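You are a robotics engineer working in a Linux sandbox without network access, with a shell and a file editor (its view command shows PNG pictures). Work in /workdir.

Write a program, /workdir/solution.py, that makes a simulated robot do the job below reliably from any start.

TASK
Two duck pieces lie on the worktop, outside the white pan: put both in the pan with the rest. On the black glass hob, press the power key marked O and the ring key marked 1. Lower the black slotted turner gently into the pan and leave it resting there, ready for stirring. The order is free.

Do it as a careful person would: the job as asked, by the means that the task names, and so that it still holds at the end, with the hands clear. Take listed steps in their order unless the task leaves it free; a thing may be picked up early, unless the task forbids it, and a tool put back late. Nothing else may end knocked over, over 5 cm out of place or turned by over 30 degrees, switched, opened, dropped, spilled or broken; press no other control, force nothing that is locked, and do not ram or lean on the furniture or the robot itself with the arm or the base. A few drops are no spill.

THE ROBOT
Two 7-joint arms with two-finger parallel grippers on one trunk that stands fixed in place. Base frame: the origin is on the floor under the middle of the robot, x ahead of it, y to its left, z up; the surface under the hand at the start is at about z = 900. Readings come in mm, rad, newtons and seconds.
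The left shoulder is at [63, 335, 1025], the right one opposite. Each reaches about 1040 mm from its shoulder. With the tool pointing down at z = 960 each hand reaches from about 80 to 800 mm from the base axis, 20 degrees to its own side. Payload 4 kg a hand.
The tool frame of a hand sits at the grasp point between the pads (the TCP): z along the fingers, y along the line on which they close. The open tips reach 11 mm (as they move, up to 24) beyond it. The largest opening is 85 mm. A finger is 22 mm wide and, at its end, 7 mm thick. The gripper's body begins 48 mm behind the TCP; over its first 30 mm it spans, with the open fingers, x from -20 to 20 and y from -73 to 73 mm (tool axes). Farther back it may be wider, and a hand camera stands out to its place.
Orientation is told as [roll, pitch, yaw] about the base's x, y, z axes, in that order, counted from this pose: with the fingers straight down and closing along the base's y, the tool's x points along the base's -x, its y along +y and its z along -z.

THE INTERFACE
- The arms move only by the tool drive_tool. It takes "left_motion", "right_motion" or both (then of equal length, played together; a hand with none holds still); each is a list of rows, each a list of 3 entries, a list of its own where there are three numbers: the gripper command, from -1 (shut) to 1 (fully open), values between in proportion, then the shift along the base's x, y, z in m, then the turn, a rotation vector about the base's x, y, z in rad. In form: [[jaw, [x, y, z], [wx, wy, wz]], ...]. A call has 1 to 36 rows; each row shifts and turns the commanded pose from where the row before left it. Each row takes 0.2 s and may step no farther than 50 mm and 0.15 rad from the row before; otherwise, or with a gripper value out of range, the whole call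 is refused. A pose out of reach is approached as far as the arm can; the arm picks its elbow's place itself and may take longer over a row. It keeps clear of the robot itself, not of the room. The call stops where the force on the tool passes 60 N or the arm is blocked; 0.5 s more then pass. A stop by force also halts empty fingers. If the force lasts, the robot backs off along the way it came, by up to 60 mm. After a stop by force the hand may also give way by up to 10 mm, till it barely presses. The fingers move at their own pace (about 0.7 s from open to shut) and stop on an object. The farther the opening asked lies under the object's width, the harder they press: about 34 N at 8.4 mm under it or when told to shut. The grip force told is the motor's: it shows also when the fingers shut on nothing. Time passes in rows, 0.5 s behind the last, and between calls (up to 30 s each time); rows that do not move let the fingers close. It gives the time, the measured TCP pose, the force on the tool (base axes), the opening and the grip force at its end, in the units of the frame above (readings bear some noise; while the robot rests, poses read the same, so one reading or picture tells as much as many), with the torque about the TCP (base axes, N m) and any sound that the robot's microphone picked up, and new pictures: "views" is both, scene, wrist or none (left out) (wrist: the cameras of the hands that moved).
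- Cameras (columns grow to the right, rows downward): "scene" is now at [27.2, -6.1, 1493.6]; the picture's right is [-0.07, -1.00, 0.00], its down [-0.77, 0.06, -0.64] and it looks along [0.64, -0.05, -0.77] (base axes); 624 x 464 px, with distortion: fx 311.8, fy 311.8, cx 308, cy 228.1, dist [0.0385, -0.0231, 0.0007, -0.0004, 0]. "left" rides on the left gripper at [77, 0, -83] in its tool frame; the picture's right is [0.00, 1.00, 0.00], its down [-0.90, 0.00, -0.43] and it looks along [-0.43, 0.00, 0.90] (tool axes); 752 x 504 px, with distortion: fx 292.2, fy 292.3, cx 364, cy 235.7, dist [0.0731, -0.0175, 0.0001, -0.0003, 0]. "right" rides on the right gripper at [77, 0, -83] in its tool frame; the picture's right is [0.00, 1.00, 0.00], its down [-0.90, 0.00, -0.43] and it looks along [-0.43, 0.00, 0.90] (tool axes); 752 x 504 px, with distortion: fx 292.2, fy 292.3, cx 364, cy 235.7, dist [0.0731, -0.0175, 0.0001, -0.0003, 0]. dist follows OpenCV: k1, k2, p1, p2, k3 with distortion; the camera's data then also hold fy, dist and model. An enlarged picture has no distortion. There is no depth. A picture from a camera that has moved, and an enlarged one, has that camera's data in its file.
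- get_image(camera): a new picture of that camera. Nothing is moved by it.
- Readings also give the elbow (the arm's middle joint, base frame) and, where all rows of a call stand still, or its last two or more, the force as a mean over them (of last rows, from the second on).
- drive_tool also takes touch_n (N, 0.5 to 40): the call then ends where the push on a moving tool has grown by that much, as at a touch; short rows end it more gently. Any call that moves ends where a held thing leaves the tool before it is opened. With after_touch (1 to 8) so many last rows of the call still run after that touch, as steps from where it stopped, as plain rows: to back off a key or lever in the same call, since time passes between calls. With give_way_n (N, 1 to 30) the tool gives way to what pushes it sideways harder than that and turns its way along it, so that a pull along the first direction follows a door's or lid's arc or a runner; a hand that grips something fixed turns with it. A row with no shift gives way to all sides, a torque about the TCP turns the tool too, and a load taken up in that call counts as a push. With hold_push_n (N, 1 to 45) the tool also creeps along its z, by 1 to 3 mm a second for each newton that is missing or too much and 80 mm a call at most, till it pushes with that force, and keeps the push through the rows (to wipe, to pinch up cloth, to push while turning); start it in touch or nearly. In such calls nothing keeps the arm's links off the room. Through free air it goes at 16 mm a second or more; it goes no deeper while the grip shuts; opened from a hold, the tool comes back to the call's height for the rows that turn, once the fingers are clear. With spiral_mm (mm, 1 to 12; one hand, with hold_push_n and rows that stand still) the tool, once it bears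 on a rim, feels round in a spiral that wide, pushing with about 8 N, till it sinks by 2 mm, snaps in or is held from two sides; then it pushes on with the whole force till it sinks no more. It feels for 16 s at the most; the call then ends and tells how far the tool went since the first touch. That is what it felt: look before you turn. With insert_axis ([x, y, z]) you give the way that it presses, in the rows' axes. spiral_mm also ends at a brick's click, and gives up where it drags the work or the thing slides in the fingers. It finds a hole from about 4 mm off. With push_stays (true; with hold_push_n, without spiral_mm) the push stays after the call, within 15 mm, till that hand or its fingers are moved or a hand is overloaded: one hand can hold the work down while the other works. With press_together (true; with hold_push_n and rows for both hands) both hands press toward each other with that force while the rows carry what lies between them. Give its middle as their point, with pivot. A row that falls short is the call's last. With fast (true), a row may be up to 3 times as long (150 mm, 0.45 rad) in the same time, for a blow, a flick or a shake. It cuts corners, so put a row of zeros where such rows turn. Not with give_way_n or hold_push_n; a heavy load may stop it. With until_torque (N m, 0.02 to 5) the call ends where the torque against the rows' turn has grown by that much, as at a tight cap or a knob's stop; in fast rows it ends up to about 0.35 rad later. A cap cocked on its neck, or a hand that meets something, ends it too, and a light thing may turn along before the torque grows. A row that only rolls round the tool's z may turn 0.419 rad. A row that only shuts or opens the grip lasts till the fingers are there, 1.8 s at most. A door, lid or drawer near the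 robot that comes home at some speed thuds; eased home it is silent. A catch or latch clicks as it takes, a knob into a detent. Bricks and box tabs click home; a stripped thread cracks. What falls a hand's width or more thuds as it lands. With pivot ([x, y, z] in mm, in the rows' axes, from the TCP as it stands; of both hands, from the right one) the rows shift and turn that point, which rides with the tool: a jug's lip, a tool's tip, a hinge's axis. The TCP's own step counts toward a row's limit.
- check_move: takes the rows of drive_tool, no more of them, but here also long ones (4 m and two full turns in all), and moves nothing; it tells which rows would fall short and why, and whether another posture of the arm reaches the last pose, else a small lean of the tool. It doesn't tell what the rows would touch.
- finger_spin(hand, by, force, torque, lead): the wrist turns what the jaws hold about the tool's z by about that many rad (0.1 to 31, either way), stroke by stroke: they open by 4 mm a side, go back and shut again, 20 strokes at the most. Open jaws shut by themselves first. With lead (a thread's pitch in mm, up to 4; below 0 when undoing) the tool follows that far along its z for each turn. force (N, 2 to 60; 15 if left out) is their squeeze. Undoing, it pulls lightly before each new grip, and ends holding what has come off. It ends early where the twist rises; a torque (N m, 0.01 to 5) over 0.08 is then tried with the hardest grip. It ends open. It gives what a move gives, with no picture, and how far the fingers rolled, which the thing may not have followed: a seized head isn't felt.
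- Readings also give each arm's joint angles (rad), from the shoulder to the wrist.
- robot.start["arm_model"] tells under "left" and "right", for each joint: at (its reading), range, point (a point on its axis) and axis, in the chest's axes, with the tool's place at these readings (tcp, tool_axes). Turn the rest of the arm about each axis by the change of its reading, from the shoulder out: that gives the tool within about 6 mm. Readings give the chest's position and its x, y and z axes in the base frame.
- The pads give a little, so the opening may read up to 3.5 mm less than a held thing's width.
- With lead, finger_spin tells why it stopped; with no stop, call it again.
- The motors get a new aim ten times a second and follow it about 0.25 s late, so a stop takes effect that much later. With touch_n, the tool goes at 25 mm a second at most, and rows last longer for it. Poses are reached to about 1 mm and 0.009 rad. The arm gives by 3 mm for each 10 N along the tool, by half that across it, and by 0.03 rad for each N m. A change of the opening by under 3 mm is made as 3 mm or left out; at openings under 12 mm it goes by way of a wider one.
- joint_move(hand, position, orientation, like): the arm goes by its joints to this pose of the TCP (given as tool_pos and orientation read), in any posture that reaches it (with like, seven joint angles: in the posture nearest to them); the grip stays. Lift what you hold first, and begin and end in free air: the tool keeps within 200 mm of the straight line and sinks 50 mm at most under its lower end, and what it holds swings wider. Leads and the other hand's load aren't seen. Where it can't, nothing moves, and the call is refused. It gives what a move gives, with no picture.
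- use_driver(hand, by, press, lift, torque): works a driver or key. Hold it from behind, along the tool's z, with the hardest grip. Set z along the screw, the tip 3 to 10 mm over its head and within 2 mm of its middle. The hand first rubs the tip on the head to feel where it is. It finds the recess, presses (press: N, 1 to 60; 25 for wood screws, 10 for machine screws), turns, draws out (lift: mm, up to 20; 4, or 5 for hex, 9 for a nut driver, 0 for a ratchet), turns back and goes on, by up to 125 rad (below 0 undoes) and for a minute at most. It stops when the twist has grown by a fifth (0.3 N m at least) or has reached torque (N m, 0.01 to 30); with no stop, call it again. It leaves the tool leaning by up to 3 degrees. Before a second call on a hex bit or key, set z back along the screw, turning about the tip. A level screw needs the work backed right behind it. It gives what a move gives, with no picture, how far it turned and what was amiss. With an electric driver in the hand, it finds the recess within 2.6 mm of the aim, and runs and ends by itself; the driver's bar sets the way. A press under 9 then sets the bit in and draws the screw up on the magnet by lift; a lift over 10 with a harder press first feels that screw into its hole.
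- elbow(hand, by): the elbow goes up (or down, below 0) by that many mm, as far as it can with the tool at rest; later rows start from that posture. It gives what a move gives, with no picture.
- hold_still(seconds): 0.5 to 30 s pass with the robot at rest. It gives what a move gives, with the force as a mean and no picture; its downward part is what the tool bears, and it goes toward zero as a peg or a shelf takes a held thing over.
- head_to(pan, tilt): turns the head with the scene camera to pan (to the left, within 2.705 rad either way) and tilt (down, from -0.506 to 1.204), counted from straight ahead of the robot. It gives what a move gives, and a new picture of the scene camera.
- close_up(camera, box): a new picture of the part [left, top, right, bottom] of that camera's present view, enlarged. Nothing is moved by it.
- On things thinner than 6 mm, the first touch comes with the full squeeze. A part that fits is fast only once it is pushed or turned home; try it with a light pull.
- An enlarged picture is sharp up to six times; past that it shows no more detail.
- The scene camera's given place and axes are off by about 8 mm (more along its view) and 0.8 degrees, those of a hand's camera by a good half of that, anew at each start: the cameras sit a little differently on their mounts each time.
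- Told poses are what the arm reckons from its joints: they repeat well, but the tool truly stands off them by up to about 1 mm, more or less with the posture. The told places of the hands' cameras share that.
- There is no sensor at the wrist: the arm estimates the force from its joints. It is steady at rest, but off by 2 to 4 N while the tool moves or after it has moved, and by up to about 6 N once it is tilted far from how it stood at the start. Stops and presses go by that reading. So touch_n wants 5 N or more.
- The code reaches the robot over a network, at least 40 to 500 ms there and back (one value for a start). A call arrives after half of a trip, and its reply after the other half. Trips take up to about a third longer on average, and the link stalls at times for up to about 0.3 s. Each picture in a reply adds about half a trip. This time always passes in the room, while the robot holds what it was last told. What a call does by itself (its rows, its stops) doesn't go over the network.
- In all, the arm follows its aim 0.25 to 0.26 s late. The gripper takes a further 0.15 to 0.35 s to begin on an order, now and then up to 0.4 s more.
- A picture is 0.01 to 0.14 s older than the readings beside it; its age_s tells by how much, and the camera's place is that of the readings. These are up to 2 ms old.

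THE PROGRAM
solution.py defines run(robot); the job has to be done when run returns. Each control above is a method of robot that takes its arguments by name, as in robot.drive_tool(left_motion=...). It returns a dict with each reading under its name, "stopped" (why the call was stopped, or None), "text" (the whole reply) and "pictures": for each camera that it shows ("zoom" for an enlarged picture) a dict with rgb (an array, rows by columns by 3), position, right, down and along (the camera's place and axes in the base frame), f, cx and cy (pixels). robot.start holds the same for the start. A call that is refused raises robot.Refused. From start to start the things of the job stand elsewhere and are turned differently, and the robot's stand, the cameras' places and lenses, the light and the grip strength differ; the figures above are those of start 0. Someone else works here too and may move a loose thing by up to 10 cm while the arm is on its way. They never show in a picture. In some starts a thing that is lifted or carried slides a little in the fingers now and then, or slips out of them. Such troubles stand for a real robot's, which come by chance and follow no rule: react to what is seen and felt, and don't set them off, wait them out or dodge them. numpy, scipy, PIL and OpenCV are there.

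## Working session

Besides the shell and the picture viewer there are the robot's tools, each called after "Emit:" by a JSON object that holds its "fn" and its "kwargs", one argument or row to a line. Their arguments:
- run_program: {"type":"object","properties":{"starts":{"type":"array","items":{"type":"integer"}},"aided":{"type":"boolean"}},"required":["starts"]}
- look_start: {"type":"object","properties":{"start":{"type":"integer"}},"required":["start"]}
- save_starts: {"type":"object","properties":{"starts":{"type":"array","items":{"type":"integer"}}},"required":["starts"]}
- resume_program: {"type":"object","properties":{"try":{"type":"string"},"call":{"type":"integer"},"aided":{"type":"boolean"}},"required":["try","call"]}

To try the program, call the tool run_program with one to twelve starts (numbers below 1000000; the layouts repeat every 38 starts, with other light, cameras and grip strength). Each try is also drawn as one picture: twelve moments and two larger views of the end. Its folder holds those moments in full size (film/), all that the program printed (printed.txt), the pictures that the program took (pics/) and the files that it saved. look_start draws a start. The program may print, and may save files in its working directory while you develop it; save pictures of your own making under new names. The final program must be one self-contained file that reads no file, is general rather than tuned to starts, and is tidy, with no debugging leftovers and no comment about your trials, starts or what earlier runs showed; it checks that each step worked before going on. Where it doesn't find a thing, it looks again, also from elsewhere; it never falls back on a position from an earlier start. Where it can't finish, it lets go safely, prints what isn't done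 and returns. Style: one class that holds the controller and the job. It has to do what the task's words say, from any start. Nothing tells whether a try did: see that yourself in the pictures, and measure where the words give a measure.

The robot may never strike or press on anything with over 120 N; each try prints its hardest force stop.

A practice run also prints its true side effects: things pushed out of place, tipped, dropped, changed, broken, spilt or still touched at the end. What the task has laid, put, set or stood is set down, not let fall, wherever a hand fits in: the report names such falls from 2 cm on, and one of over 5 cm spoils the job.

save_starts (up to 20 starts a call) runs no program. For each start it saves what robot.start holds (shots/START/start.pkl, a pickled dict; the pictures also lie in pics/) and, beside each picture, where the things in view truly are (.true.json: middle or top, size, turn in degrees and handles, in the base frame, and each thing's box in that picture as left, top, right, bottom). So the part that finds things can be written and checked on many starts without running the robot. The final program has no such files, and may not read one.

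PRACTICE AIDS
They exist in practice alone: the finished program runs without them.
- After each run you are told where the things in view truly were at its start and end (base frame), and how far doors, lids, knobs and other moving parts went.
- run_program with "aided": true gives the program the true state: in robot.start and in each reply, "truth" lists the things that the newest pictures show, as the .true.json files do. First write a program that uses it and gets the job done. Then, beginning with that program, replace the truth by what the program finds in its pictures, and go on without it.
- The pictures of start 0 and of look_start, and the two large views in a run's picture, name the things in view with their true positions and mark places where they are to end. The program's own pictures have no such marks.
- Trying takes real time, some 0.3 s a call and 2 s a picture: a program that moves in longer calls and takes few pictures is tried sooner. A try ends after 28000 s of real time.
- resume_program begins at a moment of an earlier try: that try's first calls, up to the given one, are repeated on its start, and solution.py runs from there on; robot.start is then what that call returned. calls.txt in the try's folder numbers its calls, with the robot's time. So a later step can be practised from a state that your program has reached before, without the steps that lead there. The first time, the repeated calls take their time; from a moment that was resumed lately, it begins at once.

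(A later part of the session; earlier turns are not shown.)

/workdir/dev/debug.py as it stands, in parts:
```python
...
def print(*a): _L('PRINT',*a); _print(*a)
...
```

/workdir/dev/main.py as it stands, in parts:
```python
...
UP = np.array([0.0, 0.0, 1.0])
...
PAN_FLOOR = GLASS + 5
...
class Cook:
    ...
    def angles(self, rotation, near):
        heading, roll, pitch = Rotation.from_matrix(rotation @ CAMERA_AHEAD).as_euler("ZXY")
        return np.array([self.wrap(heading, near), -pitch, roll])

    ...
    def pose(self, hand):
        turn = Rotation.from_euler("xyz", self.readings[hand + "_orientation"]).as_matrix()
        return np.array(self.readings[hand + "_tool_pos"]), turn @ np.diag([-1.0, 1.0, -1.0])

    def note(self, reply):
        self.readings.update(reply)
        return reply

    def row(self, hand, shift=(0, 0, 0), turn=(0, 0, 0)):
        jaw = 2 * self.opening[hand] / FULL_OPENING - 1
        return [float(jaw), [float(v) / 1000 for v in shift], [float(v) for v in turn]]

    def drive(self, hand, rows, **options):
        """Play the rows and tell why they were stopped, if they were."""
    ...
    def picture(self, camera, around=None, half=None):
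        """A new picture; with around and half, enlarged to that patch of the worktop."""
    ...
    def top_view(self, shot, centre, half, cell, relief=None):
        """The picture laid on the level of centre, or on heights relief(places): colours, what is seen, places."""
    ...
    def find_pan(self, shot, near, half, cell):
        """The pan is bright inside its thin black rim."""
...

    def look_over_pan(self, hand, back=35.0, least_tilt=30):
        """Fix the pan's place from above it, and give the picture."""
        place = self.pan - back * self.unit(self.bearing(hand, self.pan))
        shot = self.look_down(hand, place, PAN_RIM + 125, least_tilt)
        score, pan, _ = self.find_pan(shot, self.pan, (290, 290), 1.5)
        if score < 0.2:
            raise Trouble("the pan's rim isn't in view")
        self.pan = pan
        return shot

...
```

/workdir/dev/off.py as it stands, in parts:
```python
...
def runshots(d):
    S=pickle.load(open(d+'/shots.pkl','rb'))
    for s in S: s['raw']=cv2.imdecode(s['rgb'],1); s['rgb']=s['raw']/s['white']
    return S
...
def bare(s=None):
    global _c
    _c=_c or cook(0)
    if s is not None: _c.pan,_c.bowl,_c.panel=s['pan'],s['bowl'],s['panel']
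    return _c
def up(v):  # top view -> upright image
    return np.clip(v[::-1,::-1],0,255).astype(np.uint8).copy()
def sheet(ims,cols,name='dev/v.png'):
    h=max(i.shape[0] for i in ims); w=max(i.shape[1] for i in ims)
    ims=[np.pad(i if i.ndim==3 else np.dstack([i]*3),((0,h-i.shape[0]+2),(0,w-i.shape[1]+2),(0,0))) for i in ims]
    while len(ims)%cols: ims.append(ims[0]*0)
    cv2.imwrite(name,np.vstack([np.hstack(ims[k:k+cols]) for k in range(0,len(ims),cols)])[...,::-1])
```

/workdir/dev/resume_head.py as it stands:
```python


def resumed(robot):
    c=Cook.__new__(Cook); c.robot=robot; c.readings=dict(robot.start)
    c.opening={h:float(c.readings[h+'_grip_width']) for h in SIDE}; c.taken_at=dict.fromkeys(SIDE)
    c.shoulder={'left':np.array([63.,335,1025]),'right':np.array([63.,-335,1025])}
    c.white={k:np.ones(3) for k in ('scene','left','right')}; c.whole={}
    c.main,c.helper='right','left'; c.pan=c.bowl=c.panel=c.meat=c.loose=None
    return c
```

Emit:
{"fn": "resume_program", "kwargs": {
  "try": "027_start90",
  "call": 27,
  "aided": true
}}

```text
start 90: the program ran to its end; ended at 65 s after 7 calls; force stops 0; side effects: duck is still touched; picture: runs/029_start90/film.png
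truly, at the start (base frame, mm): duck piece middle [267.0, 287.0, 914.0], turned 146.0 degrees; shallow casserole pan middle [785.0, -108.0, 934.0], turned -90.0 degrees; duck piece middle [473.0, -237.0, 912.0], turned 66.0 degrees; hob power key middle [524.0, 10.0, 905.0], slid to -0.0 (shut 0.0, open 2.0); left zone key middle [524.0, -140.0, 905.0], slid to -0.0 (shut 0.0, open 2.0); slotted turner middle [703.0, 202.0, 916.0], turned 179.0 degrees; minus key middle [524.0, -35.0, 905.0], slid to -0.0 (shut 0.0, open 2.0); middle zone key middle [524.0, -195.0, 905.0], slid to -0.0 (shut 0.0, open 2.0); plus key middle [524.0, -75.0, 905.0], slid to -0.0 (shut 0.0, open 2.0); right zone key middle [524.0, -250.0, 905.0], slid to -0.0 (shut 0.0, open 2.0); steel mixing bowl middle [615.0, 400.0, 950.0], turned -90.0 degrees; duck piece middle [684.0, -44.0, 924.0], turned -90.0 degrees; duck piece middle [714.0, -5.0, 924.0], turned -90.0 degrees
truly, at the end (base frame, mm): duck piece middle [267.0, 287.0, 914.0], turned 146.0 degrees; shallow casserole pan middle [785.0, -108.0, 934.0], turned -90.0 degrees; duck piece middle [473.0, -235.0, 912.0], turned 66.0 degrees; hob power key middle [524.0, 10.0, 905.0], slid to -0.0 (shut 0.0, open 2.0); left zone key middle [524.0, -140.0, 905.0], slid to -0.0 (shut 0.0, open 2.0); slotted turner middle [703.0, 202.0, 916.0], turned 179.0 degrees; right zone key middle [524.0, -250.0, 905.0], slid to -0.0 (shut 0.0, open 2.0); middle zone key middle [524.0, -195.0, 905.0], slid to -0.0 (shut 0.0, open 2.0); plus key middle [524.0, -75.0, 905.0], slid to -0.0 (shut 0.0, open 2.0); spoon rest middle [643.0, -325.0, 915.0], turned -89.0 degrees; top pan drawer unit pan drawer middle [539.0, -350.0, 776.0], slid to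 0.0 (shut 0.0, open 635.0); minus key middle [524.0, -35.0, 905.0], slid to -0.0 (shut 0.0, open 2.0); duck piece middle [695.0, -188.0, 921.0], turned -90.0 degrees; duck piece middle [680.0, -134.0, 921.0], turned -90.0 degrees; duck piece middle [705.0, -151.0, 923.0], turned -90.0 degrees; duck piece middle [719.0, -205.0, 924.0], turned -90.0 degrees
truly, parts that move: hob power key slides from 0 (shut) to 2 (open) mm: -0 at the start, -0 to -0 on the way, -0 at the end; left zone key slides from 0 (shut) to 2 (open) mm: -0 at the start, -0 to -0 on the way, -0 at the end; minus key slides from 0 (shut) to 2 (open) mm: -0 at the start, -0 to -0 on the way, -0 at the end; middle zone key slides from 0 (shut) to 2 (open) mm: -0 at the start, -0 to -0 on the way, -0 at the end; plus key slides from 0 (shut) to 2 (open) mm: -0 at the start, -0 to -0 on the way, -0 at the end; right zone key slides from 0 (shut) to 2 (open) mm: -0 at the start, -0 to -0 on the way, -0 at the end; kettle switch turns from 0 (shut) to 14 (open) degrees: 0 at the start, 0 to 0 on the way, 0 at the end; kettle lid turns from 0 (shut) to 82 (open) degrees: -0 at the start, -0 to -0 on the way, -0 at the end
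{'stopped': None, 'right_tool_pos': [474.9, -234.1, 925.0], 'right_ft_force': [-0.8, 0.1, 2.3], 'right_grip_width': 28.3, 'right_gripper_force': 6.7}
now 58.9 [ 474.9 -234.1  925. ] [-11.  -0.   0.] F [-0.8, 0.1, 2.3] w 28.3 g 6.7 [([473.0, -235.0, 912.0], 66.0, 0, [900.0, 925.0])]
0 60.9 [ 474.9 -234.1  925. ] [-11.  -0.   0.] F [-0.7, 0.2, 2.3] w 28.3 g 6.5 [([473.0, -235.0, 912.0], 66.0, 0, [900.0, 925.0])]
1 63.0 [ 474.9 -234.1  925. ] [-11.  -0.   0.] F [-0.7, 0.0, 2.5] w 28.3 g 6.8 [([473.0, -235.0, 912.0], 66.0, 0, [900.0, 925.0])]
2 65.0 [ 474.9 -234.1  925. ] [-11.  -0.   0.] F [-0.7, 0.1, 2.4] w 28.3 g 6.0 [([473.0, -235.0, 912.0], 66.0, 0, [900.0, 925.0])]
```

Emit:
{"fn": "resume_program", "kwargs": {
  "try": "027_start90",
  "call": 32,
  "aided": true
}}

```text
start 90: the program ran to its end; ended at 74 s after 7 calls; force stops 0; side effects: duck is still touched; picture: runs/030_start90/film.png
truly, at the start (base frame, mm): duck piece middle [267.0, 287.0, 914.0], turned 146.0 degrees; shallow casserole pan middle [785.0, -108.0, 934.0], turned -90.0 degrees; duck piece middle [473.0, -237.0, 912.0], turned 66.0 degrees; hob power key middle [524.0, 10.0, 905.0], slid to -0.0 (shut 0.0, open 2.0); left zone key middle [524.0, -140.0, 905.0], slid to -0.0 (shut 0.0, open 2.0); slotted turner middle [703.0, 202.0, 916.0], turned 179.0 degrees; minus key middle [524.0, -35.0, 905.0], slid to -0.0 (shut 0.0, open 2.0); middle zone key middle [524.0, -195.0, 905.0], slid to -0.0 (shut 0.0, open 2.0); plus key middle [524.0, -75.0, 905.0], slid to -0.0 (shut 0.0, open 2.0); right zone key middle [524.0, -250.0, 905.0], slid to -0.0 (shut 0.0, open 2.0); steel mixing bowl middle [615.0, 400.0, 950.0], turned -90.0 degrees; duck piece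 middle [684.0, -44.0, 924.0], turned -90.0 degrees; duck piece middle [714.0, -5.0, 924.0], turned -90.0 degrees
truly, at the end (base frame, mm): duck piece middle [267.0, 287.0, 914.0], turned 146.0 degrees; shallow casserole pan middle [785.0, -108.0, 934.0], turned -90.0 degrees; duck piece middle [756.0, -139.0, 961.0], turned 81.0 degrees; hob power key middle [524.0, 10.0, 905.0], slid to -0.0 (shut 0.0, open 2.0); left zone key middle [524.0, -140.0, 905.0], slid to -0.0 (shut 0.0, open 2.0); slotted turner middle [703.0, 202.0, 916.0], turned 179.0 degrees; duck piece middle [725.0, -121.0, 918.0], turned -90.0 degrees; duck piece middle [777.0, -168.0, 918.0], turned -90.0 degrees; duck piece middle [720.0, -167.0, 920.0], turned -90.0 degrees; duck piece middle [705.0, -151.0, 923.0], turned -90.0 degrees; duck piece middle [797.0, -107.0, 918.0], turned -90.0 degrees; duck piece middle [775.0, -197.0, 925.0], turned -90.0 degrees; duck piece middle [743.0, -192.0, 922.0], turned -90.0 degrees; duck piece middle [739.0, -75.0, 919.0], turned -90.0 degrees; duck piece middle [701.0, -105.0, 919.0], turned -90.0 degrees; duck piece middle [821.0, -165.0, 923.0], turned -90.0 degrees
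truly, parts that move: hob power key slides from 0 (shut) to 2 (open) mm: -0 at the start, -0 to -0 on the way, -0 at the end; left zone key slides from 0 (shut) to 2 (open) mm: -0 at the start, -0 to -0 on the way, -0 at the end; minus key slides from 0 (shut) to 2 (open) mm: -0 at the start, -0 to -0 on the way, -0 at the end; middle zone key slides from 0 (shut) to 2 (open) mm: -0 at the start, -0 to -0 on the way, -0 at the end; plus key slides from 0 (shut) to 2 (open) mm: -0 at the start, -0 to -0 on the way, -0 at the end; right zone key slides from 0 (shut) to 2 (open) mm: -0 at the start, -0 to -0 on the way, -0 at the end; top pan drawer unit pan drawer slides from 0 (shut) to 635 (open) mm: 0 at the start, 0 to 0 on the way, 0 at the end
{'stopped': None, 'right_tool_pos': [753.9, -137.7, 973.8], 'right_ft_force': [-1.0, 0.9, 1.9], 'right_grip_width': 28.3, 'right_gripper_force': 6.6}
now 67.8 [ 753.9 -137.7  973.8] [ 3. 15.  0.] F [-1.0, 0.9, 1.9] w 28.3 g 6.6 [([756.0, -139.0, 961.0], 81.0, 15, [943.0, 979.0])]
0 69.9 [ 753.9 -138.1  973.8] [ 3. 15.  0.] F [-0.9, 0.9, 1.8] w 28.3 g 6.3 [([756.0, -139.0, 961.0], 81.0, 15, [943.0, 979.0])]
1 71.9 [ 753.9 -138.1  973.8] [ 3. 15.  0.] F [-0.8, 1.0, 1.6] w 28.3 g 6.2 [([756.0, -139.0, 961.0], 81.0, 15, [943.0, 979.0])]
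2 73.9 [ 753.9 -138.1  973.8] [ 3. 15.  0.] F [-0.8, 0.9, 1.7] w 28.3 g 6.5 [([756.0, -139.0, 961.0], 81.0, 15, [943.0, 979.0])]
```

```bash
cd /workdir && grep -h close_lightly runs/026_start80/log.txt | sed -E 's/ q \[[^]]*\]//' | cut -c1-150 | head -12; cat > dev/exp.py <<'E'


def run(robot):
    import pickle
    c=resumed(robot); h='right'; out=[]
    def show(tag):
        s=c.picture(h); r=c.readings
        p,R=c.pose(h)
        d=[(t['centre'],t['yaw'],t['tilt'],t['foot_top_z']) for t in r.get('truth',[]) if t['name']=='duck piece' and np.hypot(t['centre'][0]-756,t['centre'][1]+139)<42]
        print(tag,r.get('time'),p.round(1),'F',r[h+'_ft_force'],'w',c.readings[h+'_grip_width'],'g',c.readings[h+'_gripper_force'],d)
        out.append(s)
    c.opening[h]=28.0
    show('now')
    c.drive(h,[c.row(h,-UP*1.6)]*10); show('a')
    for i in range(8):
        c.drive(h,[c.row(h,-UP*1.0)]*2)
        show(i)
    pickle.dump(out,open('out.pkl','wb'))
E
cat dev/main.py dev/resume_head.py dev/exp.py > solution.py
```

```text
20 45s rt46 r close_lightly/set_opening 1 [373.3, -156.5, 924.6] F [0.3, -1.9, 0.8] w 39.2 g 0.0  
21 46s rt47 r close_lightly/set_opening 2 [373.3, -156.5, 924.6] F [0.3, -2.0, 0.7] w 38.4 g 0.1  
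22 48s rt48 r close_lightly/set_opening 2 [373.3, -156.5, 924.6] F [0.3, -2.0, 0.7] w 36.4 g 0.0  
23 49s rt50 r close_lightly/set_opening 2 [373.3, -156.5, 924.6] F [0.3, -1.9, 0.7] w 34.4 g 0.1  
24 51s rt51 r close_lightly/set_opening 2 [373.3, -156.5, 924.6] F [0.4, -1.9, 0.7] w 33.2 g 0.1  
25 53s rt52 r close_lightly/set_opening 2 [373.3, -156.5, 924.6] F [0.3, -1.9, 0.7] w 31.2 g 0.1  
26 54s rt53 r close_lightly/set_opening 2 [373.3, -156.5, 924.6] F [0.3, -1.8, 0.8] w 30.4 g 1.4  
27 56s rt55 r close_lightly/set_opening 2 [373.3, -156.5, 924.7] F [0.3, -1.9, 0.8] w 30.0 g 3.5  
28 58s rt56 r close_lightly/set_opening 2 [373.3, -156.5, 924.7] F [0.3, -1.8, 0.9] w 29.6 g 7.0  
49 101s rt200 r close_lightly/set_opening 1 [276.8, 46.4, 923.9] F [1.7, -0.8, 1.1] w 29.2 g 0.1  
50 103s rt202 r close_lightly/set_opening 2 [276.8, 46.4, 923.9] F [1.7, -0.7, 1.1] w 26.8 g 0.1  
51 104s rt204 r close_lightly/set_opening 2 [276.8, 46.4, 923.9] F [1.7, -0.7, 1.2] w 26.0 g 0.1  
```

Emit:
{"fn": "resume_program", "kwargs": {
  "try": "027_start90",
  "call": 32,
  "aided": true
}}

```text
start 90: the program ran to its end; ended at 84 s after 19 calls; force stops 0; side effects: duck is still touched; duck is still touched; picture: runs/031_start90/film.png
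truly, at the start (base frame, mm): duck piece middle [267.0, 287.0, 914.0], turned 146.0 degrees; shallow casserole pan middle [785.0, -108.0, 934.0], turned -90.0 degrees; duck piece middle [473.0, -237.0, 912.0], turned 66.0 degrees; hob power key middle [524.0, 10.0, 905.0], slid to -0.0 (shut 0.0, open 2.0); left zone key middle [524.0, -140.0, 905.0], slid to -0.0 (shut 0.0, open 2.0); slotted turner middle [703.0, 202.0, 916.0], turned 179.0 degrees; minus key middle [524.0, -35.0, 905.0], slid to -0.0 (shut 0.0, open 2.0); middle zone key middle [524.0, -195.0, 905.0], slid to -0.0 (shut 0.0, open 2.0); plus key middle [524.0, -75.0, 905.0], slid to -0.0 (shut 0.0, open 2.0); right zone key middle [524.0, -250.0, 905.0], slid to -0.0 (shut 0.0, open 2.0); steel mixing bowl middle [615.0, 400.0, 950.0], turned -90.0 degrees; duck piece middle [684.0, -44.0, 924.0], turned -90.0 degrees; duck piece middle [714.0, -5.0, 924.0], turned -90.0 degrees
truly, at the end (base frame, mm): duck piece middle [267.0, 287.0, 914.0], turned 146.0 degrees; shallow casserole pan middle [785.0, -108.0, 934.0], turned -90.0 degrees; duck piece middle [762.0, -137.0, 923.0], turned 85.0 degrees; hob power key middle [524.0, 10.0, 905.0], slid to -0.0 (shut 0.0, open 2.0); left zone key middle [524.0, -140.0, 905.0], slid to -0.0 (shut 0.0, open 2.0); slotted turner middle [703.0, 202.0, 916.0], turned 179.0 degrees; duck piece middle [725.0, -121.0, 918.0], turned -90.0 degrees; duck piece middle [777.0, -168.0, 921.0], turned -91.0 degrees; duck piece middle [720.0, -167.0, 920.0], turned -90.0 degrees; duck piece middle [705.0, -151.0, 923.0], turned -90.0 degrees; duck piece middle [797.0, -107.0, 918.0], turned -90.0 degrees; duck piece middle [743.0, -192.0, 922.0], turned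 -90.0 degrees; duck piece middle [775.0, -197.0, 925.0], turned -90.0 degrees; duck piece middle [739.0, -75.0, 919.0], turned -90.0 degrees; duck piece middle [701.0, -105.0, 919.0], turned -90.0 degrees; duck piece middle [680.0, -134.0, 921.0], turned -90.0 degrees
truly, parts that move: hob power key slides from 0 (shut) to 2 (open) mm: -0 at the start, -0 to -0 on the way, -0 at the end; left zone key slides from 0 (shut) to 2 (open) mm: -0 at the start, -0 to -0 on the way, -0 at the end; minus key slides from 0 (shut) to 2 (open) mm: -0 at the start, -0 to -0 on the way, -0 at the end; middle zone key slides from 0 (shut) to 2 (open) mm: -0 at the start, -0 to -0 on the way, -0 at the end; plus key slides from 0 (shut) to 2 (open) mm: -0 at the start, -0 to -0 on the way, -0 at the end; right zone key slides from 0 (shut) to 2 (open) mm: -0 at the start, -0 to -0 on the way, -0 at the end
now 67.8 [ 753.9 -137.7  973.8] F [-1.0, 0.9, 1.9] w 28.3 g 6.6 [([756.0, -139.0, 961.0], 81.0, 15, [943.0, 979.0]), ([725.0, -121.0, 918.0], -90.0, 0, [910.0, 926.0]), ([777.0, -168.0, 918.0], -90.0, 0, [910.0, 927.0])]
a 70.9 [ 754.3 -137.8  957.5] F [-0.7, -0.2, 2.6] w 28.3 g 7.0 [([756.0, -139.0, 945.0], 81.0, 15, [927.0, 963.0]), ([725.0, -121.0, 918.0], -90.0, 0, [910.0, 926.0]), ([777.0, -168.0, 918.0], -90.0, 0, [910.0, 927.0])]
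0 72.3 [ 754.3 -137.9  955. ] F [-0.6, 0.3, 2.5] w 28.3 g 6.2 [([756.0, -139.0, 943.0], 81.0, 15, [925.0, 961.0]), ([725.0, -121.0, 918.0], -90.0, 0, [910.0, 926.0]), ([777.0, -168.0, 918.0], -90.0, 0, [910.0, 927.0])]
1 73.7 [ 754.4 -137.9  953.6] F [-0.5, 0.4, 2.5] w 28.3 g 6.1 [([756.0, -139.0, 941.0], 81.0, 15, [923.0, 959.0]), ([725.0, -121.0, 918.0], -90.0, 0, [910.0, 926.0]), ([777.0, -168.0, 918.0], -90.0, 0, [910.0, 927.0])]
2 75.2 [ 754.5 -137.8  951.7] F [-0.5, 0.4, 2.6] w 28.3 g 6.4 [([757.0, -139.0, 939.0], 81.0, 15, [921.0, 957.0]), ([725.0, -121.0, 918.0], -90.0, 0, [910.0, 926.0]), ([777.0, -168.0, 918.0], -90.0, 0, [910.0, 927.0])]
3 76.6 [ 754.4 -137.6  948.9] F [-0.9, 0.1, 2.1] w 28.3 g 6.4 [([757.0, -139.0, 937.0], 81.0, 15, [919.0, 955.0]), ([725.0, -121.0, 918.0], -90.0, 0, [910.0, 926.0]), ([777.0, -168.0, 918.0], -90.0, 0, [910.0, 927.0])]
4 78.2 [ 754.2 -137.8  948.1] F [-0.9, 0.4, 1.8] w 28.3 g 6.4 [([756.0, -138.0, 936.0], 81.0, 15, [918.0, 954.0]), ([725.0, -121.0, 918.0], -90.0, 0, [910.0, 926.0]), ([777.0, -168.0, 918.0], -90.0, 0, [910.0, 927.0])]
5 79.6 [ 754.3 -137.8  947.7] F [-1.0, 0.3, 4.5] w 28.3 g 6.0 [([756.0, -139.0, 935.0], 81.0, 15, [917.0, 953.0]), ([725.0, -121.0, 918.0], -90.0, 0, [910.0, 926.0]), ([777.0, -168.0, 918.0], -90.0, 1, [910.0, 927.0])]
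6 81.1 [ 754.6 -137.6  947.4] F [-1.6, 0.2, 6.8] w 28.3 g 6.9 [([757.0, -138.0, 935.0], 81.0, 15, [917.0, 953.0]), ([725.0, -121.0, 918.0], -90.0, 0, [910.0, 926.0]), ([777.0, -168.0, 918.0], -90.0, 1, [910.0, 927.0])]
7 83.8 [ 753.7 -136.9  947.2] F [-1.1, 0.4, 3.7] w 28.3 g 0.9 [([762.0, -137.0, 923.0], 85.0, 1, [910.0, 936.0]), ([725.0, -121.0, 918.0], -90.0, 0, [910.0, 926.0]), ([777.0, -168.0, 921.0], -91.0, 10, [909.0, 933.0])]
```

```bash
cd /workdir && cat > dev/exp.py <<'E'


def run(robot):
    import pickle
    c=resumed(robot); h='right'; out=[]
    print({k:v for k,v in robot.start.items() if k in ('stopped','right_grip_width','right_gripper_force','right_tool_pos','right_ft_force')})
    def show(tag):
        s=c.picture(h); r=c.readings
        p,R=c.pose(h)
        d=[(t['centre'],t['yaw'],t['tilt'],t['foot_top_z']) for t in r.get('truth',[]) if t['name']=='duck piece' and t['size'] in ([31,39,25],[36,30,29])]
        print(tag,r.get('time'),p.round(1),np.degrees(c.angles(R,0)).round(0),'F',r[h+'_ft_force'],'w',c.readings[h+'_grip_width'],'g',c.readings[h+'_gripper_force'],d)
        out.append(s)
    show('now')
    for i in range(5):
        c.note(robot.hold_still(seconds=1.0)); show(i)
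    pickle.dump(out,open('out.pkl','wb'))
E
cat dev/main.py dev/resume_head.py dev/exp.py > solution.py
```

```text
(no output)
```

Emit:
{"fn": "resume_program", "kwargs": {
  "try": "027_start81",
  "call": 54,
  "aided": true
}}

```text
start 81: the program ran to its end; ended at 118 s after 11 calls; force stops 0; side effects: duck is still touched; picture: runs/032_start81/film.png
truly, at the start (base frame, mm): duck piece middle [432.0, -17.0, 914.0], turned -6.0 degrees; shallow casserole pan middle [835.0, -158.0, 934.0], turned -90.0 degrees; duck piece middle [509.0, -271.0, 912.0], turned -95.0 degrees; hob power key middle [574.0, -40.0, 905.0], slid to -0.0 (shut 0.0, open 2.0); left zone key middle [574.0, -190.0, 905.0], slid to -0.0 (shut 0.0, open 2.0); slotted turner middle [703.0, 103.0, 916.0], turned 1.0 degrees; minus key middle [574.0, -85.0, 905.0], slid to -0.0 (shut 0.0, open 2.0); plus key middle [574.0, -125.0, 905.0], slid to -0.0 (shut 0.0, open 2.0); duck piece middle [734.0, -94.0, 924.0], turned -90.0 degrees; duck piece middle [764.0, -55.0, 924.0], turned -90.0 degrees; duck piece middle [756.0, -91.0, 920.0], turned -90.0 degrees; middle zone key middle [574.0, -245.0, 905.0], slid to -0.0 (shut 0.0, open 2.0); steel mixing bowl middle [665.0, 350.0, 950.0], turned -90.0 degrees; duck piece middle [771.0, -82.0, 920.0], turned -90.0 degrees; duck piece middle [795.0, -46.0, 925.0], turned -90.0 degrees; duck piece middle [751.0, -155.0, 919.0], turned -90.0 degrees
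truly, at the end (base frame, mm): duck piece middle [815.0, -188.0, 924.0], turned 41.0 degrees; shallow casserole pan middle [835.0, -158.0, 934.0], turned -90.0 degrees; duck piece middle [810.0, -164.0, 1075.0], turned -124.0 degrees; hob power key middle [574.0, -40.0, 905.0], slid to -0.0 (shut 0.0, open 2.0); left zone key middle [574.0, -190.0, 905.0], slid to -0.0 (shut 0.0, open 2.0); slotted turner middle [703.0, 103.0, 916.0], turned 1.0 degrees; duck piece middle [775.0, -171.0, 918.0], turned -90.0 degrees; duck piece middle [789.0, -125.0, 919.0], turned -90.0 degrees; duck piece middle [847.0, -157.0, 918.0], turned -90.0 degrees; duck piece middle [751.0, -155.0, 919.0], turned -90.0 degrees; duck piece middle [755.0, -201.0, 923.0], turned -90.0 degrees; duck piece middle [770.0, -217.0, 920.0], turned -90.0 degrees; duck piece middle [830.0, -225.0, 918.0], turned -94.0 degrees; duck piece middle [730.0, -184.0, 921.0], turned -90.0 degrees; duck piece middle [756.0, -91.0, 920.0], turned -90.0 degrees; duck piece middle [793.0, -242.0, 922.0], turned -90.0 degrees
truly, parts that move: hob power key slides from 0 (shut) to 2 (open) mm: -0 at the start, -0 to -0 on the way, -0 at the end; left zone key slides from 0 (shut) to 2 (open) mm: -0 at the start, -0 to -0 on the way, -0 at the end; minus key slides from 0 (shut) to 2 (open) mm: -0 at the start, -0 to -0 on the way, -0 at the end; plus key slides from 0 (shut) to 2 (open) mm: -0 at the start, -0 to -0 on the way, -0 at the end; middle zone key slides from 0 (shut) to 2 (open) mm: -0 at the start, -0 to -0 on the way, -0 at the end; kettle switch turns from 0 (shut) to 14 (open) degrees: 0 at the start, 0 to 0 on the way, 0 at the end; right zone key slides from 0 (shut) to 2 (open) mm: -0 at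 the start, -0 to -0 on the way, -0 at the end; top pan drawer unit pan drawer slides from 0 (shut) to 635 (open) mm: 0 at the start, 0 to 0 on the way, 0 at the end
{'stopped': None, 'right_tool_pos': [801.1, -164.1, 1087.2], 'right_ft_force': [0.4, -0.6, 0.7], 'right_grip_width': 30.4, 'right_gripper_force': 5.6}
now 109.0 [ 801.1 -164.1 1087.2] [13. 30.  0.] F [0.4, -0.6, 0.7] w 30.4 g 5.6 [([815.0, -188.0, 924.0], 41.0, 0, [910.0, 939.0]), ([810.0, -164.0, 1076.0], -124.0, 32, [1052.0, 1099.0])]
0 110.9 [ 800.8 -164.2 1087.9] [13. 30.  0.] F [0.8, -0.7, 0.8] w 30.4 g 5.5 [([815.0, -188.0, 924.0], 41.0, 0, [910.0, 939.0]), ([810.0, -164.0, 1075.0], -124.0, 32, [1052.0, 1099.0])]
1 112.7 [ 800.8 -164.2 1087.9] [13. 30.  0.] F [0.8, -0.6, 0.8] w 30.4 g 5.2 [([815.0, -188.0, 924.0], 41.0, 0, [910.0, 939.0]), ([810.0, -164.0, 1075.0], -124.0, 32, [1052.0, 1099.0])]
2 114.5 [ 800.8 -164.2 1087.9] [13. 30.  0.] F [0.8, -0.6, 1.0] w 30.4 g 5.7 [([815.0, -188.0, 924.0], 41.0, 0, [910.0, 939.0]), ([810.0, -164.0, 1075.0], -124.0, 32, [1052.0, 1099.0])]
3 116.4 [ 800.8 -164.2 1087.9] [13. 30.  0.] F [0.8, -0.6, 0.8] w 30.4 g 4.8 [([815.0, -188.0, 924.0], 41.0, 0, [910.0, 939.0]), ([810.0, -164.0, 1075.0], -124.0, 32, [1052.0, 1099.0])]
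4 118.2 [ 800.8 -164.2 1087.9] [13. 30.  0.] F [0.9, -0.7, 0.8] w 30.4 g 5.8 [([815.0, -188.0, 924.0], 41.0, 0, [910.0, 939.0]), ([810.0, -164.0, 1075.0], -124.0, 32, [1052.0, 1099.0])]
```

```bash
cd /workdir && cat > dev/exp.py <<'E'


def run(robot):
    import pickle
    c=resumed(robot); h='right'; out=[]
    print({k:v for k,v in robot.start.items() if k in ('stopped','right_grip_width','right_gripper_force','right_tool_pos','right_ft_force')})
    def show(tag):
        s=c.picture(h); r=c.readings
        p,R=c.pose(h)
        d=[(t['centre'],t['yaw'],t['tilt'],t['foot_top_z']) for t in r.get('truth',[]) if t['name']=='duck piece' and t['size'] in ([31,39,25],)]
        print(tag,r.get('time'),p.round(1),np.degrees(c.angles(R,0)).round(0),'F',r[h+'_ft_force'],'w',c.readings[h+'_grip_width'],'g',c.readings[h+'_gripper_force'],d)
        out.append(s)
    show('now')
    c.opening[h]=30.0
    for i in range(6):
        c.drive(h,[c.row(h,-UP*3)]*2); show(i)
    pickle.dump(out,open('out.pkl','wb'))
E
cat dev/main.py dev/resume_head.py dev/exp.py > solution.py
```

```text
(no output)
```

Emit:
{"fn": "resume_program", "kwargs": {
  "try": "027_start81",
  "call": 56,
  "aided": true
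}}

```text
start 81: the program ran to its end; ended at 119 s after 13 calls; force stops 0; side effects: duck is still touched; picture: runs/033_start81/film.png
truly, at the start (base frame, mm): duck piece middle [432.0, -17.0, 914.0], turned -6.0 degrees; shallow casserole pan middle [835.0, -158.0, 934.0], turned -90.0 degrees; duck piece middle [509.0, -271.0, 912.0], turned -95.0 degrees; hob power key middle [574.0, -40.0, 905.0], slid to -0.0 (shut 0.0, open 2.0); left zone key middle [574.0, -190.0, 905.0], slid to -0.0 (shut 0.0, open 2.0); slotted turner middle [703.0, 103.0, 916.0], turned 1.0 degrees; minus key middle [574.0, -85.0, 905.0], slid to -0.0 (shut 0.0, open 2.0); plus key middle [574.0, -125.0, 905.0], slid to -0.0 (shut 0.0, open 2.0); duck piece middle [734.0, -94.0, 924.0], turned -90.0 degrees; duck piece middle [764.0, -55.0, 924.0], turned -90.0 degrees; duck piece middle [756.0, -91.0, 920.0], turned -90.0 degrees; middle zone key middle [574.0, -245.0, 905.0], slid to -0.0 (shut 0.0, open 2.0); steel mixing bowl middle [665.0, 350.0, 950.0], turned -90.0 degrees; duck piece middle [771.0, -82.0, 920.0], turned -90.0 degrees; duck piece middle [795.0, -46.0, 925.0], turned -90.0 degrees; duck piece middle [751.0, -155.0, 919.0], turned -90.0 degrees
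truly, at the end (base frame, mm): duck piece middle [815.0, -188.0, 924.0], turned 41.0 degrees; shallow casserole pan middle [835.0, -158.0, 934.0], turned -90.0 degrees; duck piece middle [851.0, -197.0, 964.0], turned -137.0 degrees; hob power key middle [574.0, -40.0, 905.0], slid to -0.0 (shut 0.0, open 2.0); left zone key middle [574.0, -190.0, 905.0], slid to -0.0 (shut 0.0, open 2.0); slotted turner middle [703.0, 103.0, 916.0], turned 1.0 degrees; duck piece middle [871.0, -215.0, 923.0], turned -90.0 degrees; duck piece middle [830.0, -225.0, 918.0], turned -94.0 degrees; duck piece middle [847.0, -157.0, 918.0], turned -90.0 degrees; duck piece middle [857.0, -248.0, 919.0], turned -90.0 degrees; duck piece middle [826.0, -253.0, 925.0], turned -91.0 degrees; duck piece middle [899.0, -219.0, 922.0], turned -90.0 degrees; duck piece middle [889.0, -148.0, 921.0], turned -90.0 degrees; duck piece middle [793.0, -242.0, 922.0], turned -90.0 degrees; duck piece middle [869.0, -263.0, 924.0], turned -90.0 degrees; duck piece middle [839.0, -272.0, 924.0], turned -90.0 degrees
truly, parts that move: hob power key slides from 0 (shut) to 2 (open) mm: -0 at the start, -0 to -0 on the way, -0 at the end; left zone key slides from 0 (shut) to 2 (open) mm: -0 at the start, -0 to -0 on the way, -0 at the end; minus key slides from 0 (shut) to 2 (open) mm: -0 at the start, -0 to -0 on the way, -0 at the end; plus key slides from 0 (shut) to 2 (open) mm: -0 at the start, -0 to -0 on the way, -0 at the end; middle zone key slides from 0 (shut) to 2 (open) mm: -0 at the start, -0 to -0 on the way, -0 at the end
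{'stopped': None, 'right_tool_pos': [845.9, -194.8, 1010.3], 'right_ft_force': [1.3, -0.3, 1.3], 'right_grip_width': 30.7, 'right_gripper_force': 6.4}
now 111.3 [ 845.9 -194.8 1010.3] [-2. 30. -0.] F [1.3, -0.3, 1.3] w 30.7 g 6.4 [([852.0, -197.0, 1000.0], -137.0, 30, [977.0, 1023.0])]
0 112.5 [ 845.5 -195.6 1004.4] [-2. 30. -0.] F [1.1, -0.7, 0.9] w 30.7 g 6.3 [([851.0, -197.0, 994.0], -137.0, 30, [971.0, 1017.0])]
1 113.8 [ 845.9 -194.7  997.9] [-2. 30. -0.] F [1.1, -0.1, 0.9] w 30.7 g 6.2 [([852.0, -197.0, 987.0], -137.0, 30, [964.0, 1010.0])]
2 115.0 [ 845.6 -195.3  992.3] [-2. 30. -0.] F [0.5, -0.6, 1.7] w 30.7 g 6.4 [([851.0, -197.0, 982.0], -137.0, 30, [959.0, 1005.0])]
3 116.2 [ 845.1 -195.3  986.2] [-2. 30. -0.] F [-0.3, -1.8, 1.4] w 30.7 g 5.6 [([851.0, -197.0, 976.0], -137.0, 30, [953.0, 999.0])]
4 117.4 [ 845.2 -195.5  980.4] [-2. 30. -0.] F [-0.5, -1.5, 0.9] w 30.7 g 6.6 [([851.0, -197.0, 970.0], -137.0, 30, [947.0, 993.0])]
5 118.7 [ 845.4 -195.1  974.4] [-2. 30. -0.] F [-0.1, -0.9, 0.8] w 30.7 g 6.4 [([851.0, -197.0, 964.0], -137.0, 30, [941.0, 987.0])]
```

```bash
cd /workdir && cat > dev/exp.py <<'E'


def run(robot):
    c=resumed(robot); h='right'
    print({k:v for k,v in robot.start.items() if k in ('stopped','right_grip_width','right_gripper_force','right_tool_pos','right_ft_force')})
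    print(robot.start['text'][-500:])
    s=c.picture(h); r=c.readings
    print([(t['centre'],t['yaw'],t['tilt'],t['foot_top_z']) for t in r.get('truth',[]) if t['name']=='duck piece' and t['size'] in ([31,39,25],)])
E
cat dev/main.py dev/resume_head.py dev/exp.py > solution.py
```

```text
(no output)
```

Emit:
{"fn": "resume_program", "kwargs": {
  "try": "027_start81",
  "call": 57,
  "aided": true
}}

```text
start 81: the program ran to its end; ended at 113 s after 1 calls; force stops 0; side effects: duck is still touched; picture: runs/034_start81/film.png
truly, at the start (base frame, mm): duck piece middle [432.0, -17.0, 914.0], turned -6.0 degrees; shallow casserole pan middle [835.0, -158.0, 934.0], turned -90.0 degrees; duck piece middle [509.0, -271.0, 912.0], turned -95.0 degrees; hob power key middle [574.0, -40.0, 905.0], slid to -0.0 (shut 0.0, open 2.0); left zone key middle [574.0, -190.0, 905.0], slid to -0.0 (shut 0.0, open 2.0); slotted turner middle [703.0, 103.0, 916.0], turned 1.0 degrees; minus key middle [574.0, -85.0, 905.0], slid to -0.0 (shut 0.0, open 2.0); plus key middle [574.0, -125.0, 905.0], slid to -0.0 (shut 0.0, open 2.0); duck piece middle [734.0, -94.0, 924.0], turned -90.0 degrees; duck piece middle [764.0, -55.0, 924.0], turned -90.0 degrees; duck piece middle [756.0, -91.0, 920.0], turned -90.0 degrees; middle zone key middle [574.0, -245.0, 905.0], slid to -0.0 (shut 0.0, open 2.0); steel mixing bowl middle [665.0, 350.0, 950.0], turned -90.0 degrees; duck piece middle [771.0, -82.0, 920.0], turned -90.0 degrees; duck piece middle [795.0, -46.0, 925.0], turned -90.0 degrees; duck piece middle [751.0, -155.0, 919.0], turned -90.0 degrees
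truly, at the end (base frame, mm): duck piece middle [815.0, -188.0, 924.0], turned 41.0 degrees; shallow casserole pan middle [835.0, -158.0, 934.0], turned -90.0 degrees; duck piece middle [853.0, -199.0, 961.0], turned -139.0 degrees; hob power key middle [574.0, -40.0, 905.0], slid to -0.0 (shut 0.0, open 2.0); left zone key middle [574.0, -190.0, 905.0], slid to -0.0 (shut 0.0, open 2.0); slotted turner middle [703.0, 103.0, 916.0], turned 1.0 degrees; duck piece middle [871.0, -215.0, 923.0], turned -90.0 degrees; duck piece middle [830.0, -225.0, 918.0], turned -94.0 degrees; duck piece middle [847.0, -157.0, 918.0], turned -90.0 degrees; duck piece middle [857.0, -248.0, 919.0], turned -90.0 degrees; duck piece middle [826.0, -253.0, 925.0], turned -91.0 degrees; duck piece middle [899.0, -219.0, 922.0], turned -90.0 degrees; duck piece middle [889.0, -148.0, 921.0], turned -90.0 degrees; duck piece middle [793.0, -242.0, 922.0], turned -90.0 degrees; duck piece middle [869.0, -263.0, 924.0], turned -90.0 degrees; duck piece middle [839.0, -272.0, 924.0], turned -90.0 degrees
truly, parts that move: hob power key slides from 0 (shut) to 2 (open) mm: -0 at the start, -0 to -0 on the way, -0 at the end; left zone key slides from 0 (shut) to 2 (open) mm: -0 at the start, -0 to -0 on the way, -0 at the end; minus key slides from 0 (shut) to 2 (open) mm: -0 at the start, -0 to -0 on the way, -0 at the end; plus key slides from 0 (shut) to 2 (open) mm: -0 at the start, -0 to -0 on the way, -0 at the end; middle zone key slides from 0 (shut) to 2 (open) mm: -0 at the start, -0 to -0 on the way, -0 at the end
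{'stopped': None, 'right_tool_pos': [845.4, -196.6, 972.7], 'right_ft_force': [1.1, -1.7, 1.5], 'right_grip_width': 30.4, 'right_gripper_force': 5.6}
6.1]
right_tool_pos: [845.4, -196.6, 972.7]
right_orientation: [0.003, 0.527, 3.103]
right_ft_force: [1.1, -1.7, 1.5]
right_torque: [0.01, 0.29, 0.38]
right_grip_width: 30.4
right_gripper_force: 5.6
right_joint angles: [0.4, 0.941, 0.538, 0.799, -0.387, 0.958, -0.075]
right_elbow: [376.9, -203.0, 1270.1]
right joints allow a turn about the tool's z of: [3.142, -3.491]
chest position: [-0.0, -0.1, 1024.7]
chest axes: [[1.0, 0.0, 0.0], [0.0, 1.0, 0.0], [0.0, 0.0, 1.0]]
head pan, tilt: [0.0, 0.848]
[([853.0, -199.0, 960.0], -139.0, 33, [937.0, 984.0])]
```

```bash
cd /workdir && for f in runs/01[6-9]_*/log.txt runs/02*/log.txt; do if grep -q "PRINT Duck piece: it" $f; then echo "== $f"; grep -B7 "PRINT Duck piece: it" $f | grep -v "^   " | sed -E 's/ q \[[^]]*\]//; s/ rt[0-9]+//' | cut -c1-170; fi; done; grep -l "slipped\|creeping" runs/0[12]*/printed.txt | wc -l; ls -d runs/01[6-9]_* runs/02[5-7]_* | wc -l; grep -H "Duck piece\|Turner" runs/019*/printed.txt runs/027*/printed.txt
```

```text
== runs/016_start66/log.txt
51 105s r close_lightly/set_opening 2 [266.8, -179.3, 924.2] F [-0.7, 1.7, 1.5] w 36.4 g 0.1  
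52 106s r close_lightly/set_opening 2 [266.8, -179.3, 924.2] F [-0.7, 1.7, 1.5] w 34.8 g 0.0  
53 108s r close_lightly/set_opening 2 [266.8, -179.3, 924.2] F [-0.7, 1.6, 1.5] w 34.0 g 0.0  
54 110s r close_lightly/set_opening 2 [266.7, -179.2, 924.4] F [-0.9, 1.8, 2.3] w 30.8 g 33.3  
55 110s r rise/move 6 [266.7, -179.5, 937.6] F [1.4, 0.8, -0.5] w 32.4 g 0.1 stopped in row 2 (right hand): the held thing left the tool; the commanded pose is now the me
PRINT Duck piece: it slipped out of the fingers
== runs/018_start38/log.txt
25 52s r close_lightly/set_opening 2 [423.9, -67.4, 924.4] F [-0.2, -0.3, -0.1] w 21.1 g 0.1  
26 54s r close_lightly/set_opening 2 [423.9, -67.4, 924.4] F [-0.2, -0.2, -0.1] w 20.0 g 8.7  
27 55s r rise/move 6 [424.1, -67.4, 1004.1] F [0.4, -0.8, 0.8] w 19.2 g 0.1 stopped in row 6 (right hand): the held thing left the tool; the commanded pose is now the mea
PRINT Duck piece: it slipped out of the fingers
== runs/018_start47/log.txt
17 44s r reach_down/move 5 [497.3, 15.2, 959.3] F [-0.3, -1.3, -0.6] w 60.5 g 0.1  
18 50s r reach_down/lower 22 [497.5, 14.8, 926.6] F [-0.4, -1.9, 0.0] w 60.5 g 0.0  
19 51s r reach_down/lower 2 [497.6, 14.8, 924.3] F [-0.1, -1.6, -0.1] w 60.5 g 0.1  
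20 53s r close_lightly/set_opening 1 [495.9, 12.1, 926.7] F [-5.8, -6.8, 4.0] w 40.0 g 4.1  
21 55s r rise/move 6 [497.3, 15.3, 1007.9] F [-0.6, -1.8, -1.0] w 39.2 g 0.0  
PRINT Duck piece: it slipped out of the fingers
== runs/025_start80/log.txt
24 52s r close_lightly/set_opening 2 [373.6, -156.7, 924.7] F [0.5, 0.2, 1.5] w 33.2 g 0.1  
25 54s r close_lightly/set_opening 2 [373.6, -156.7, 924.7] F [0.5, 0.3, 1.5] w 31.2 g 0.0  
26 55s r close_lightly/set_opening 2 [373.6, -156.7, 924.7] F [0.5, 0.3, 1.5] w 30.4 g 0.1  
27 57s r close_lightly/set_opening 2 [373.6, -156.8, 924.9] F [0.5, 0.2, 1.9] w 28.0 g 27.9  
28 58s r rise/move 6 [373.4, -156.9, 942.2] F [0.4, -0.2, 0.9] w 28.0 g 0.1 stopped in row 2 (right hand): the held thing left the tool; the commanded pose is now the mea
PRINT Duck piece: it slipped out of the fingers
== runs/025_start83/log.txt
53 99s r close_lightly/set_opening 2 [347.6, -309.2, 924.1] F [0.6, 0.5, 1.4] w 33.7 g 0.1  
54 100s r close_lightly/set_opening 2 [347.6, -309.2, 924.1] F [0.5, 0.5, 1.4] w 31.9 g 0.1  
55 102s r close_lightly/set_opening 2 [347.6, -309.2, 924.2] F [0.4, 0.4, 2.1] w 30.4 g 18.0  
56 103s r rise/move 6 [347.1, -309.7, 972.4] F [0.3, 1.0, -1.2] w 32.3 g 2.0 stopped in row 4 (right hand): the held thing left the tool; the commanded pose is now the me
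PRINT Duck piece: it slipped out of the fingers
== runs/025_start86/log.txt
22 49s r close_lightly/set_opening 2 [392.1, -276.6, 924.7] F [-1.5, 0.6, 1.5] w 36.7 g 0.0  
23 50s r close_lightly/set_opening 2 [392.1, -276.6, 924.7] F [-1.5, 0.4, 1.5] w 34.7 g 0.0  
24 52s r close_lightly/set_opening 2 [392.1, -276.6, 924.7] F [-1.4, 0.5, 1.6] w 33.6 g 0.1  
25 54s r close_lightly/set_opening 2 [392.1, -276.6, 924.7] F [-1.5, 0.7, 1.5] w 31.9 g 0.0  
26 55s r close_lightly/set_opening 2 [392.1, -276.6, 924.8] F [-1.7, 0.5, 1.9] w 30.8 g 12.1  
27 56s r rise/move 6 [392.3, -276.5, 959.7] F [-1.3, -0.8, 1.0] w 30.8 g 0.1 stopped in row 3 (right hand): the held thing left the tool; the commanded pose is now the me
PRINT Duck piece: it slipped out of the fingers
== runs/025_start92/log.txt
53 104s r close_lightly/set_opening 2 [452.2, -199.1, 924.1] F [-0.7, 0.3, 0.6] w 32.4 g 0.0  
54 106s r close_lightly/set_opening 2 [452.2, -199.1, 924.2] F [-0.6, 0.2, 1.0] w 30.8 g 7.8  
55 106s r rise/move 6 [452.0, -199.2, 951.5] F [-0.7, 0.1, -1.3] w 30.8 g 0.0 stopped in row 3 (right hand): the held thing left the tool; the commanded pose is now the m
PRINT Duck piece: it slipped out of the fingers
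--
72 134s r close_lightly/set_opening 2 [451.6, -196.1, 924.1] F [-0.4, -0.1, 0.9] w 34.4 g 2.2  
73 136s r close_lightly/set_opening 2 [451.6, -196.2, 924.2] F [-0.5, 0.0, 1.0] w 33.6 g 7.7  
74 138s r rise/move 6 [451.1, -195.8, 1010.5] F [-1.1, 0.4, -2.1] w 33.6 g 7.6  
75 139s r look_down/move 10 [563.8, -202.2, 1038.5] F [-2.7, 0.5, -0.4] w 29.6 g 0.0 stopped in row 4 (right hand): the held thing left the tool; the commanded pose is no
PRINT Duck piece: it slipped out of the fingers
== runs/026_start86/log.txt
22 48s r close_lightly/set_opening 2 [391.5, -277.0, 924.0] F [-2.1, -0.2, 1.2] w 36.7 g 0.1  
23 50s r close_lightly/set_opening 2 [391.5, -277.0, 924.0] F [-2.0, -0.3, 1.1] w 34.7 g 0.1  
24 51s r close_lightly/set_opening 2 [391.5, -277.0, 924.0] F [-2.0, -0.2, 1.1] w 33.6 g 0.1  
25 53s r close_lightly/set_opening 2 [391.5, -277.0, 924.0] F [-2.1, -0.3, 1.2] w 31.9 g 0.1  
26 56s r close_lightly/set_opening 2 [391.5, -277.0, 924.1] F [-2.0, -0.3, 1.1] w 30.8 g 5.8  
27 57s r rise/move 6 [390.6, -277.2, 951.0] F [0.4, 0.3, -1.3] w 31.6 g 0.2 stopped in row 3 (right hand): the held thing left the tool; the commanded pose is now the mea
PRINT Duck piece: it slipped out of the fingers
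--
44 86s r close_lightly/set_opening 2 [393.1, -277.3, 924.5] F [-1.1, 1.5, 2.5] w 33.3 g 0.0  
45 87s r close_lightly/set_opening 2 [393.1, -277.3, 924.5] F [-1.1, 1.4, 2.6] w 31.1 g 0.1  
46 89s r close_lightly/set_opening 2 [393.1, -277.3, 924.5] F [-1.1, 1.5, 2.5] w 30.0 g 0.1  
47 90s r close_lightly/set_opening 2 [393.1, -277.4, 924.5] F [-1.0, 1.1, 3.8] w 29.1 g 7.3  
48 92s r rise/move 6 [392.3, -277.8, 963.1] F [0.2, 0.8, 0.8] w 28.3 g 3.9 stopped in row 3 (right hand): the held thing left the tool; the commanded pose is now the meas
PRINT Duck piece: it slipped out of the fingers
== runs/026_start89/log.txt
61 112s r close_lightly/set_opening 2 [237.6, -72.0, 924.6] F [-0.4, 0.3, -0.1] w 25.9 g 0.8  
62 114s r close_lightly/set_opening 2 [237.5, -72.0, 924.7] F [-0.5, 0.3, -0.2] w 25.6 g 1.6  
63 115s r close_lightly/set_opening 2 [237.5, -72.0, 924.7] F [-0.3, 0.4, 0.0] w 24.8 g 6.0  
64 116s r rise/move 6 [236.9, -72.4, 976.8] F [1.0, 0.1, -1.6] w 22.0 g 0.1 stopped in row 4 (right hand): the held thing left the tool; the commanded pose is now the mea
PRINT Duck piece: it slipped out of the fingers
20
69
runs/019_start106/printed.txt:Duck piece: it slipped out of the fingers
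runs/019_start70/printed.txt:Duck piece: it slipped out of the fingers
runs/019_start75/printed.txt:Duck piece: it slipped out of the fingers
runs/027_start79/printed.txt:Turner: the fingers shut at 0 mm
runs/027_start81/printed.txt:Duck piece: it slipped out of the fingers
runs/027_start82/printed.txt:Turner: a finger met something on the way down
runs/027_start90/printed.txt:Duck piece: it slipped out of the fingers
runs/027_start91/printed.txt:Duck piece: it slipped out of the fingers
```

```bash
cd /workdir && python3 - <<'E'
import glob,re,numpy as np
for f in sorted(glob.glob('runs/0[12]*/log.txt')):
    P=[]
    for l in open(f):
        m=re.search(r'find_pan .*-> \(([\d.]+) \[(-?\d+),(-?\d+)',l)
        if m: P.append((int(m[2]),int(m[3])))
    if len(P)>2:
        P=np.array(P[1:]); print(f[5:-8],len(P),np.ptp(P,axis=0),end=' | ')
E
```

```text
012_start10 6 [3 2] | 012_start29 6 [0 0] | 012_start3 5 [4 0] | 012_start30 6 [3 0] | 012_start34 6 [2 2] | 012_start7 6 [3 0] | 016_start3 6 [0 0] | 016_start42 4 [2 2] | 016_start45 6 [0 0] | 016_start50 6 [3 0] | 016_start57 6 [2 0] | 016_start66 6 [2 1] | 016_start67 6 [3 1] | 016_start68 6 [2 1] | 016_start72 6 [1 0] | 016_start74 6 [0 0] | 017_start39 6 [3 0] | 017_start40 6 [0 0] | 017_start42 6 [2 2] | 017_start43 6 [2 1] | 017_start46 6 [2 1] | 017_start49 6 [1 0] | 017_start51 6 [3 2] | 017_start54 6 [3 0] | 017_start59 6 [5 2] | 017_start63 6 [2 0] | 018_start38 6 [4 1] | 018_start41 6 [1 2] | 018_start44 6 [0 0] | 018_start47 6 [1 0] | 018_start48 6 [2 1] | 018_start52 6 [0 0] | 018_start53 6 [3 1] | 018_start55 6 [2 1] | 018_start56 6 [2 0] | 018_start58 6 [1 0] | 018_start60 6 [1 0] | 018_start61 6 [3 2] | 025_start105 6 [4 1] | 025_start64 6 [2 0] | 025_start77 6 [1 0] | 025_start80 6 [1 0] | 025_start83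 6 [2 1] | 025_start86 6 [0 0] | 025_start89 4 [2 0] | 025_start92 7 [1 0] | 026_start80 6 [1 0] | 026_start83 6 [2 1] | 026_start86 6 [2 0] | 026_start89 6 [0 0] | 026_start92 6 [1 0] | 
```

```bash
cd /workdir && cp dev/main.py solution.py && cat > dev/t30.py <<'E'
from off import *
import sys
ims=[]
for d in sys.argv[1:]:
    S=runshots('runs/'+d)
    maps=[s for s in S if s['caller'].startswith('look_over_pan') and not s['gripper'][3]]
    for s in maps[:2]:
        c=bare(s)
        _,pan,_=c.find_pan(s,s['pan'],(290,290),1.5)
        v,seen,pl=c.top_view(s,np.r_[pan[:2],PAN_FLOOR+17],(140,140),0.4)
        im=up(v*1.0)
        T=[t for t in s['truth'] if t['name']=='duck piece']
        tp=[t for t in s['truth'] if t['name']=='shallow casserole pan'][0]['centre']
        print(d,pan,tp)
        for t in T:
            x,y=np.array(t['centre'][:2])-pan[:2]
            p=(int(350-y/0.4),int(350-x/0.4))
            cv2.circle(im,p,2,(0,255,255),-1); cv2.putText(im,'%d'%(t['foot_top_z'][1]-910),(p[0]+3,p[1]),0,0.45,(0,255,255),1)
        for k in range(-120,121,20):
            cv2.line(im,(int(350-k/.4),0),(int(350-k/.4),6),(255,255,255)); cv2.putText(im,str(k),(int(350-k/.4)-10,18),0,.35,(255,255,255))
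            cv2.line(im,(0,int(350-k/.4)),(6,int(350-k/.4)),(255,255,255)); cv2.putText(im,str(k),(8,int(350-k/.4)+4),0,.35,(255,255,255))
        ims.append(im)
sheet(ims,2)
E
python3 dev/t30.py 026_start80
```

```text
026_start80 [ 789.5 -157.5  963. ] [785.0, -158.0, 934.0]
026_start80 [ 789.5 -157.5  963. ] [785.0, -158.0, 934.0]
```

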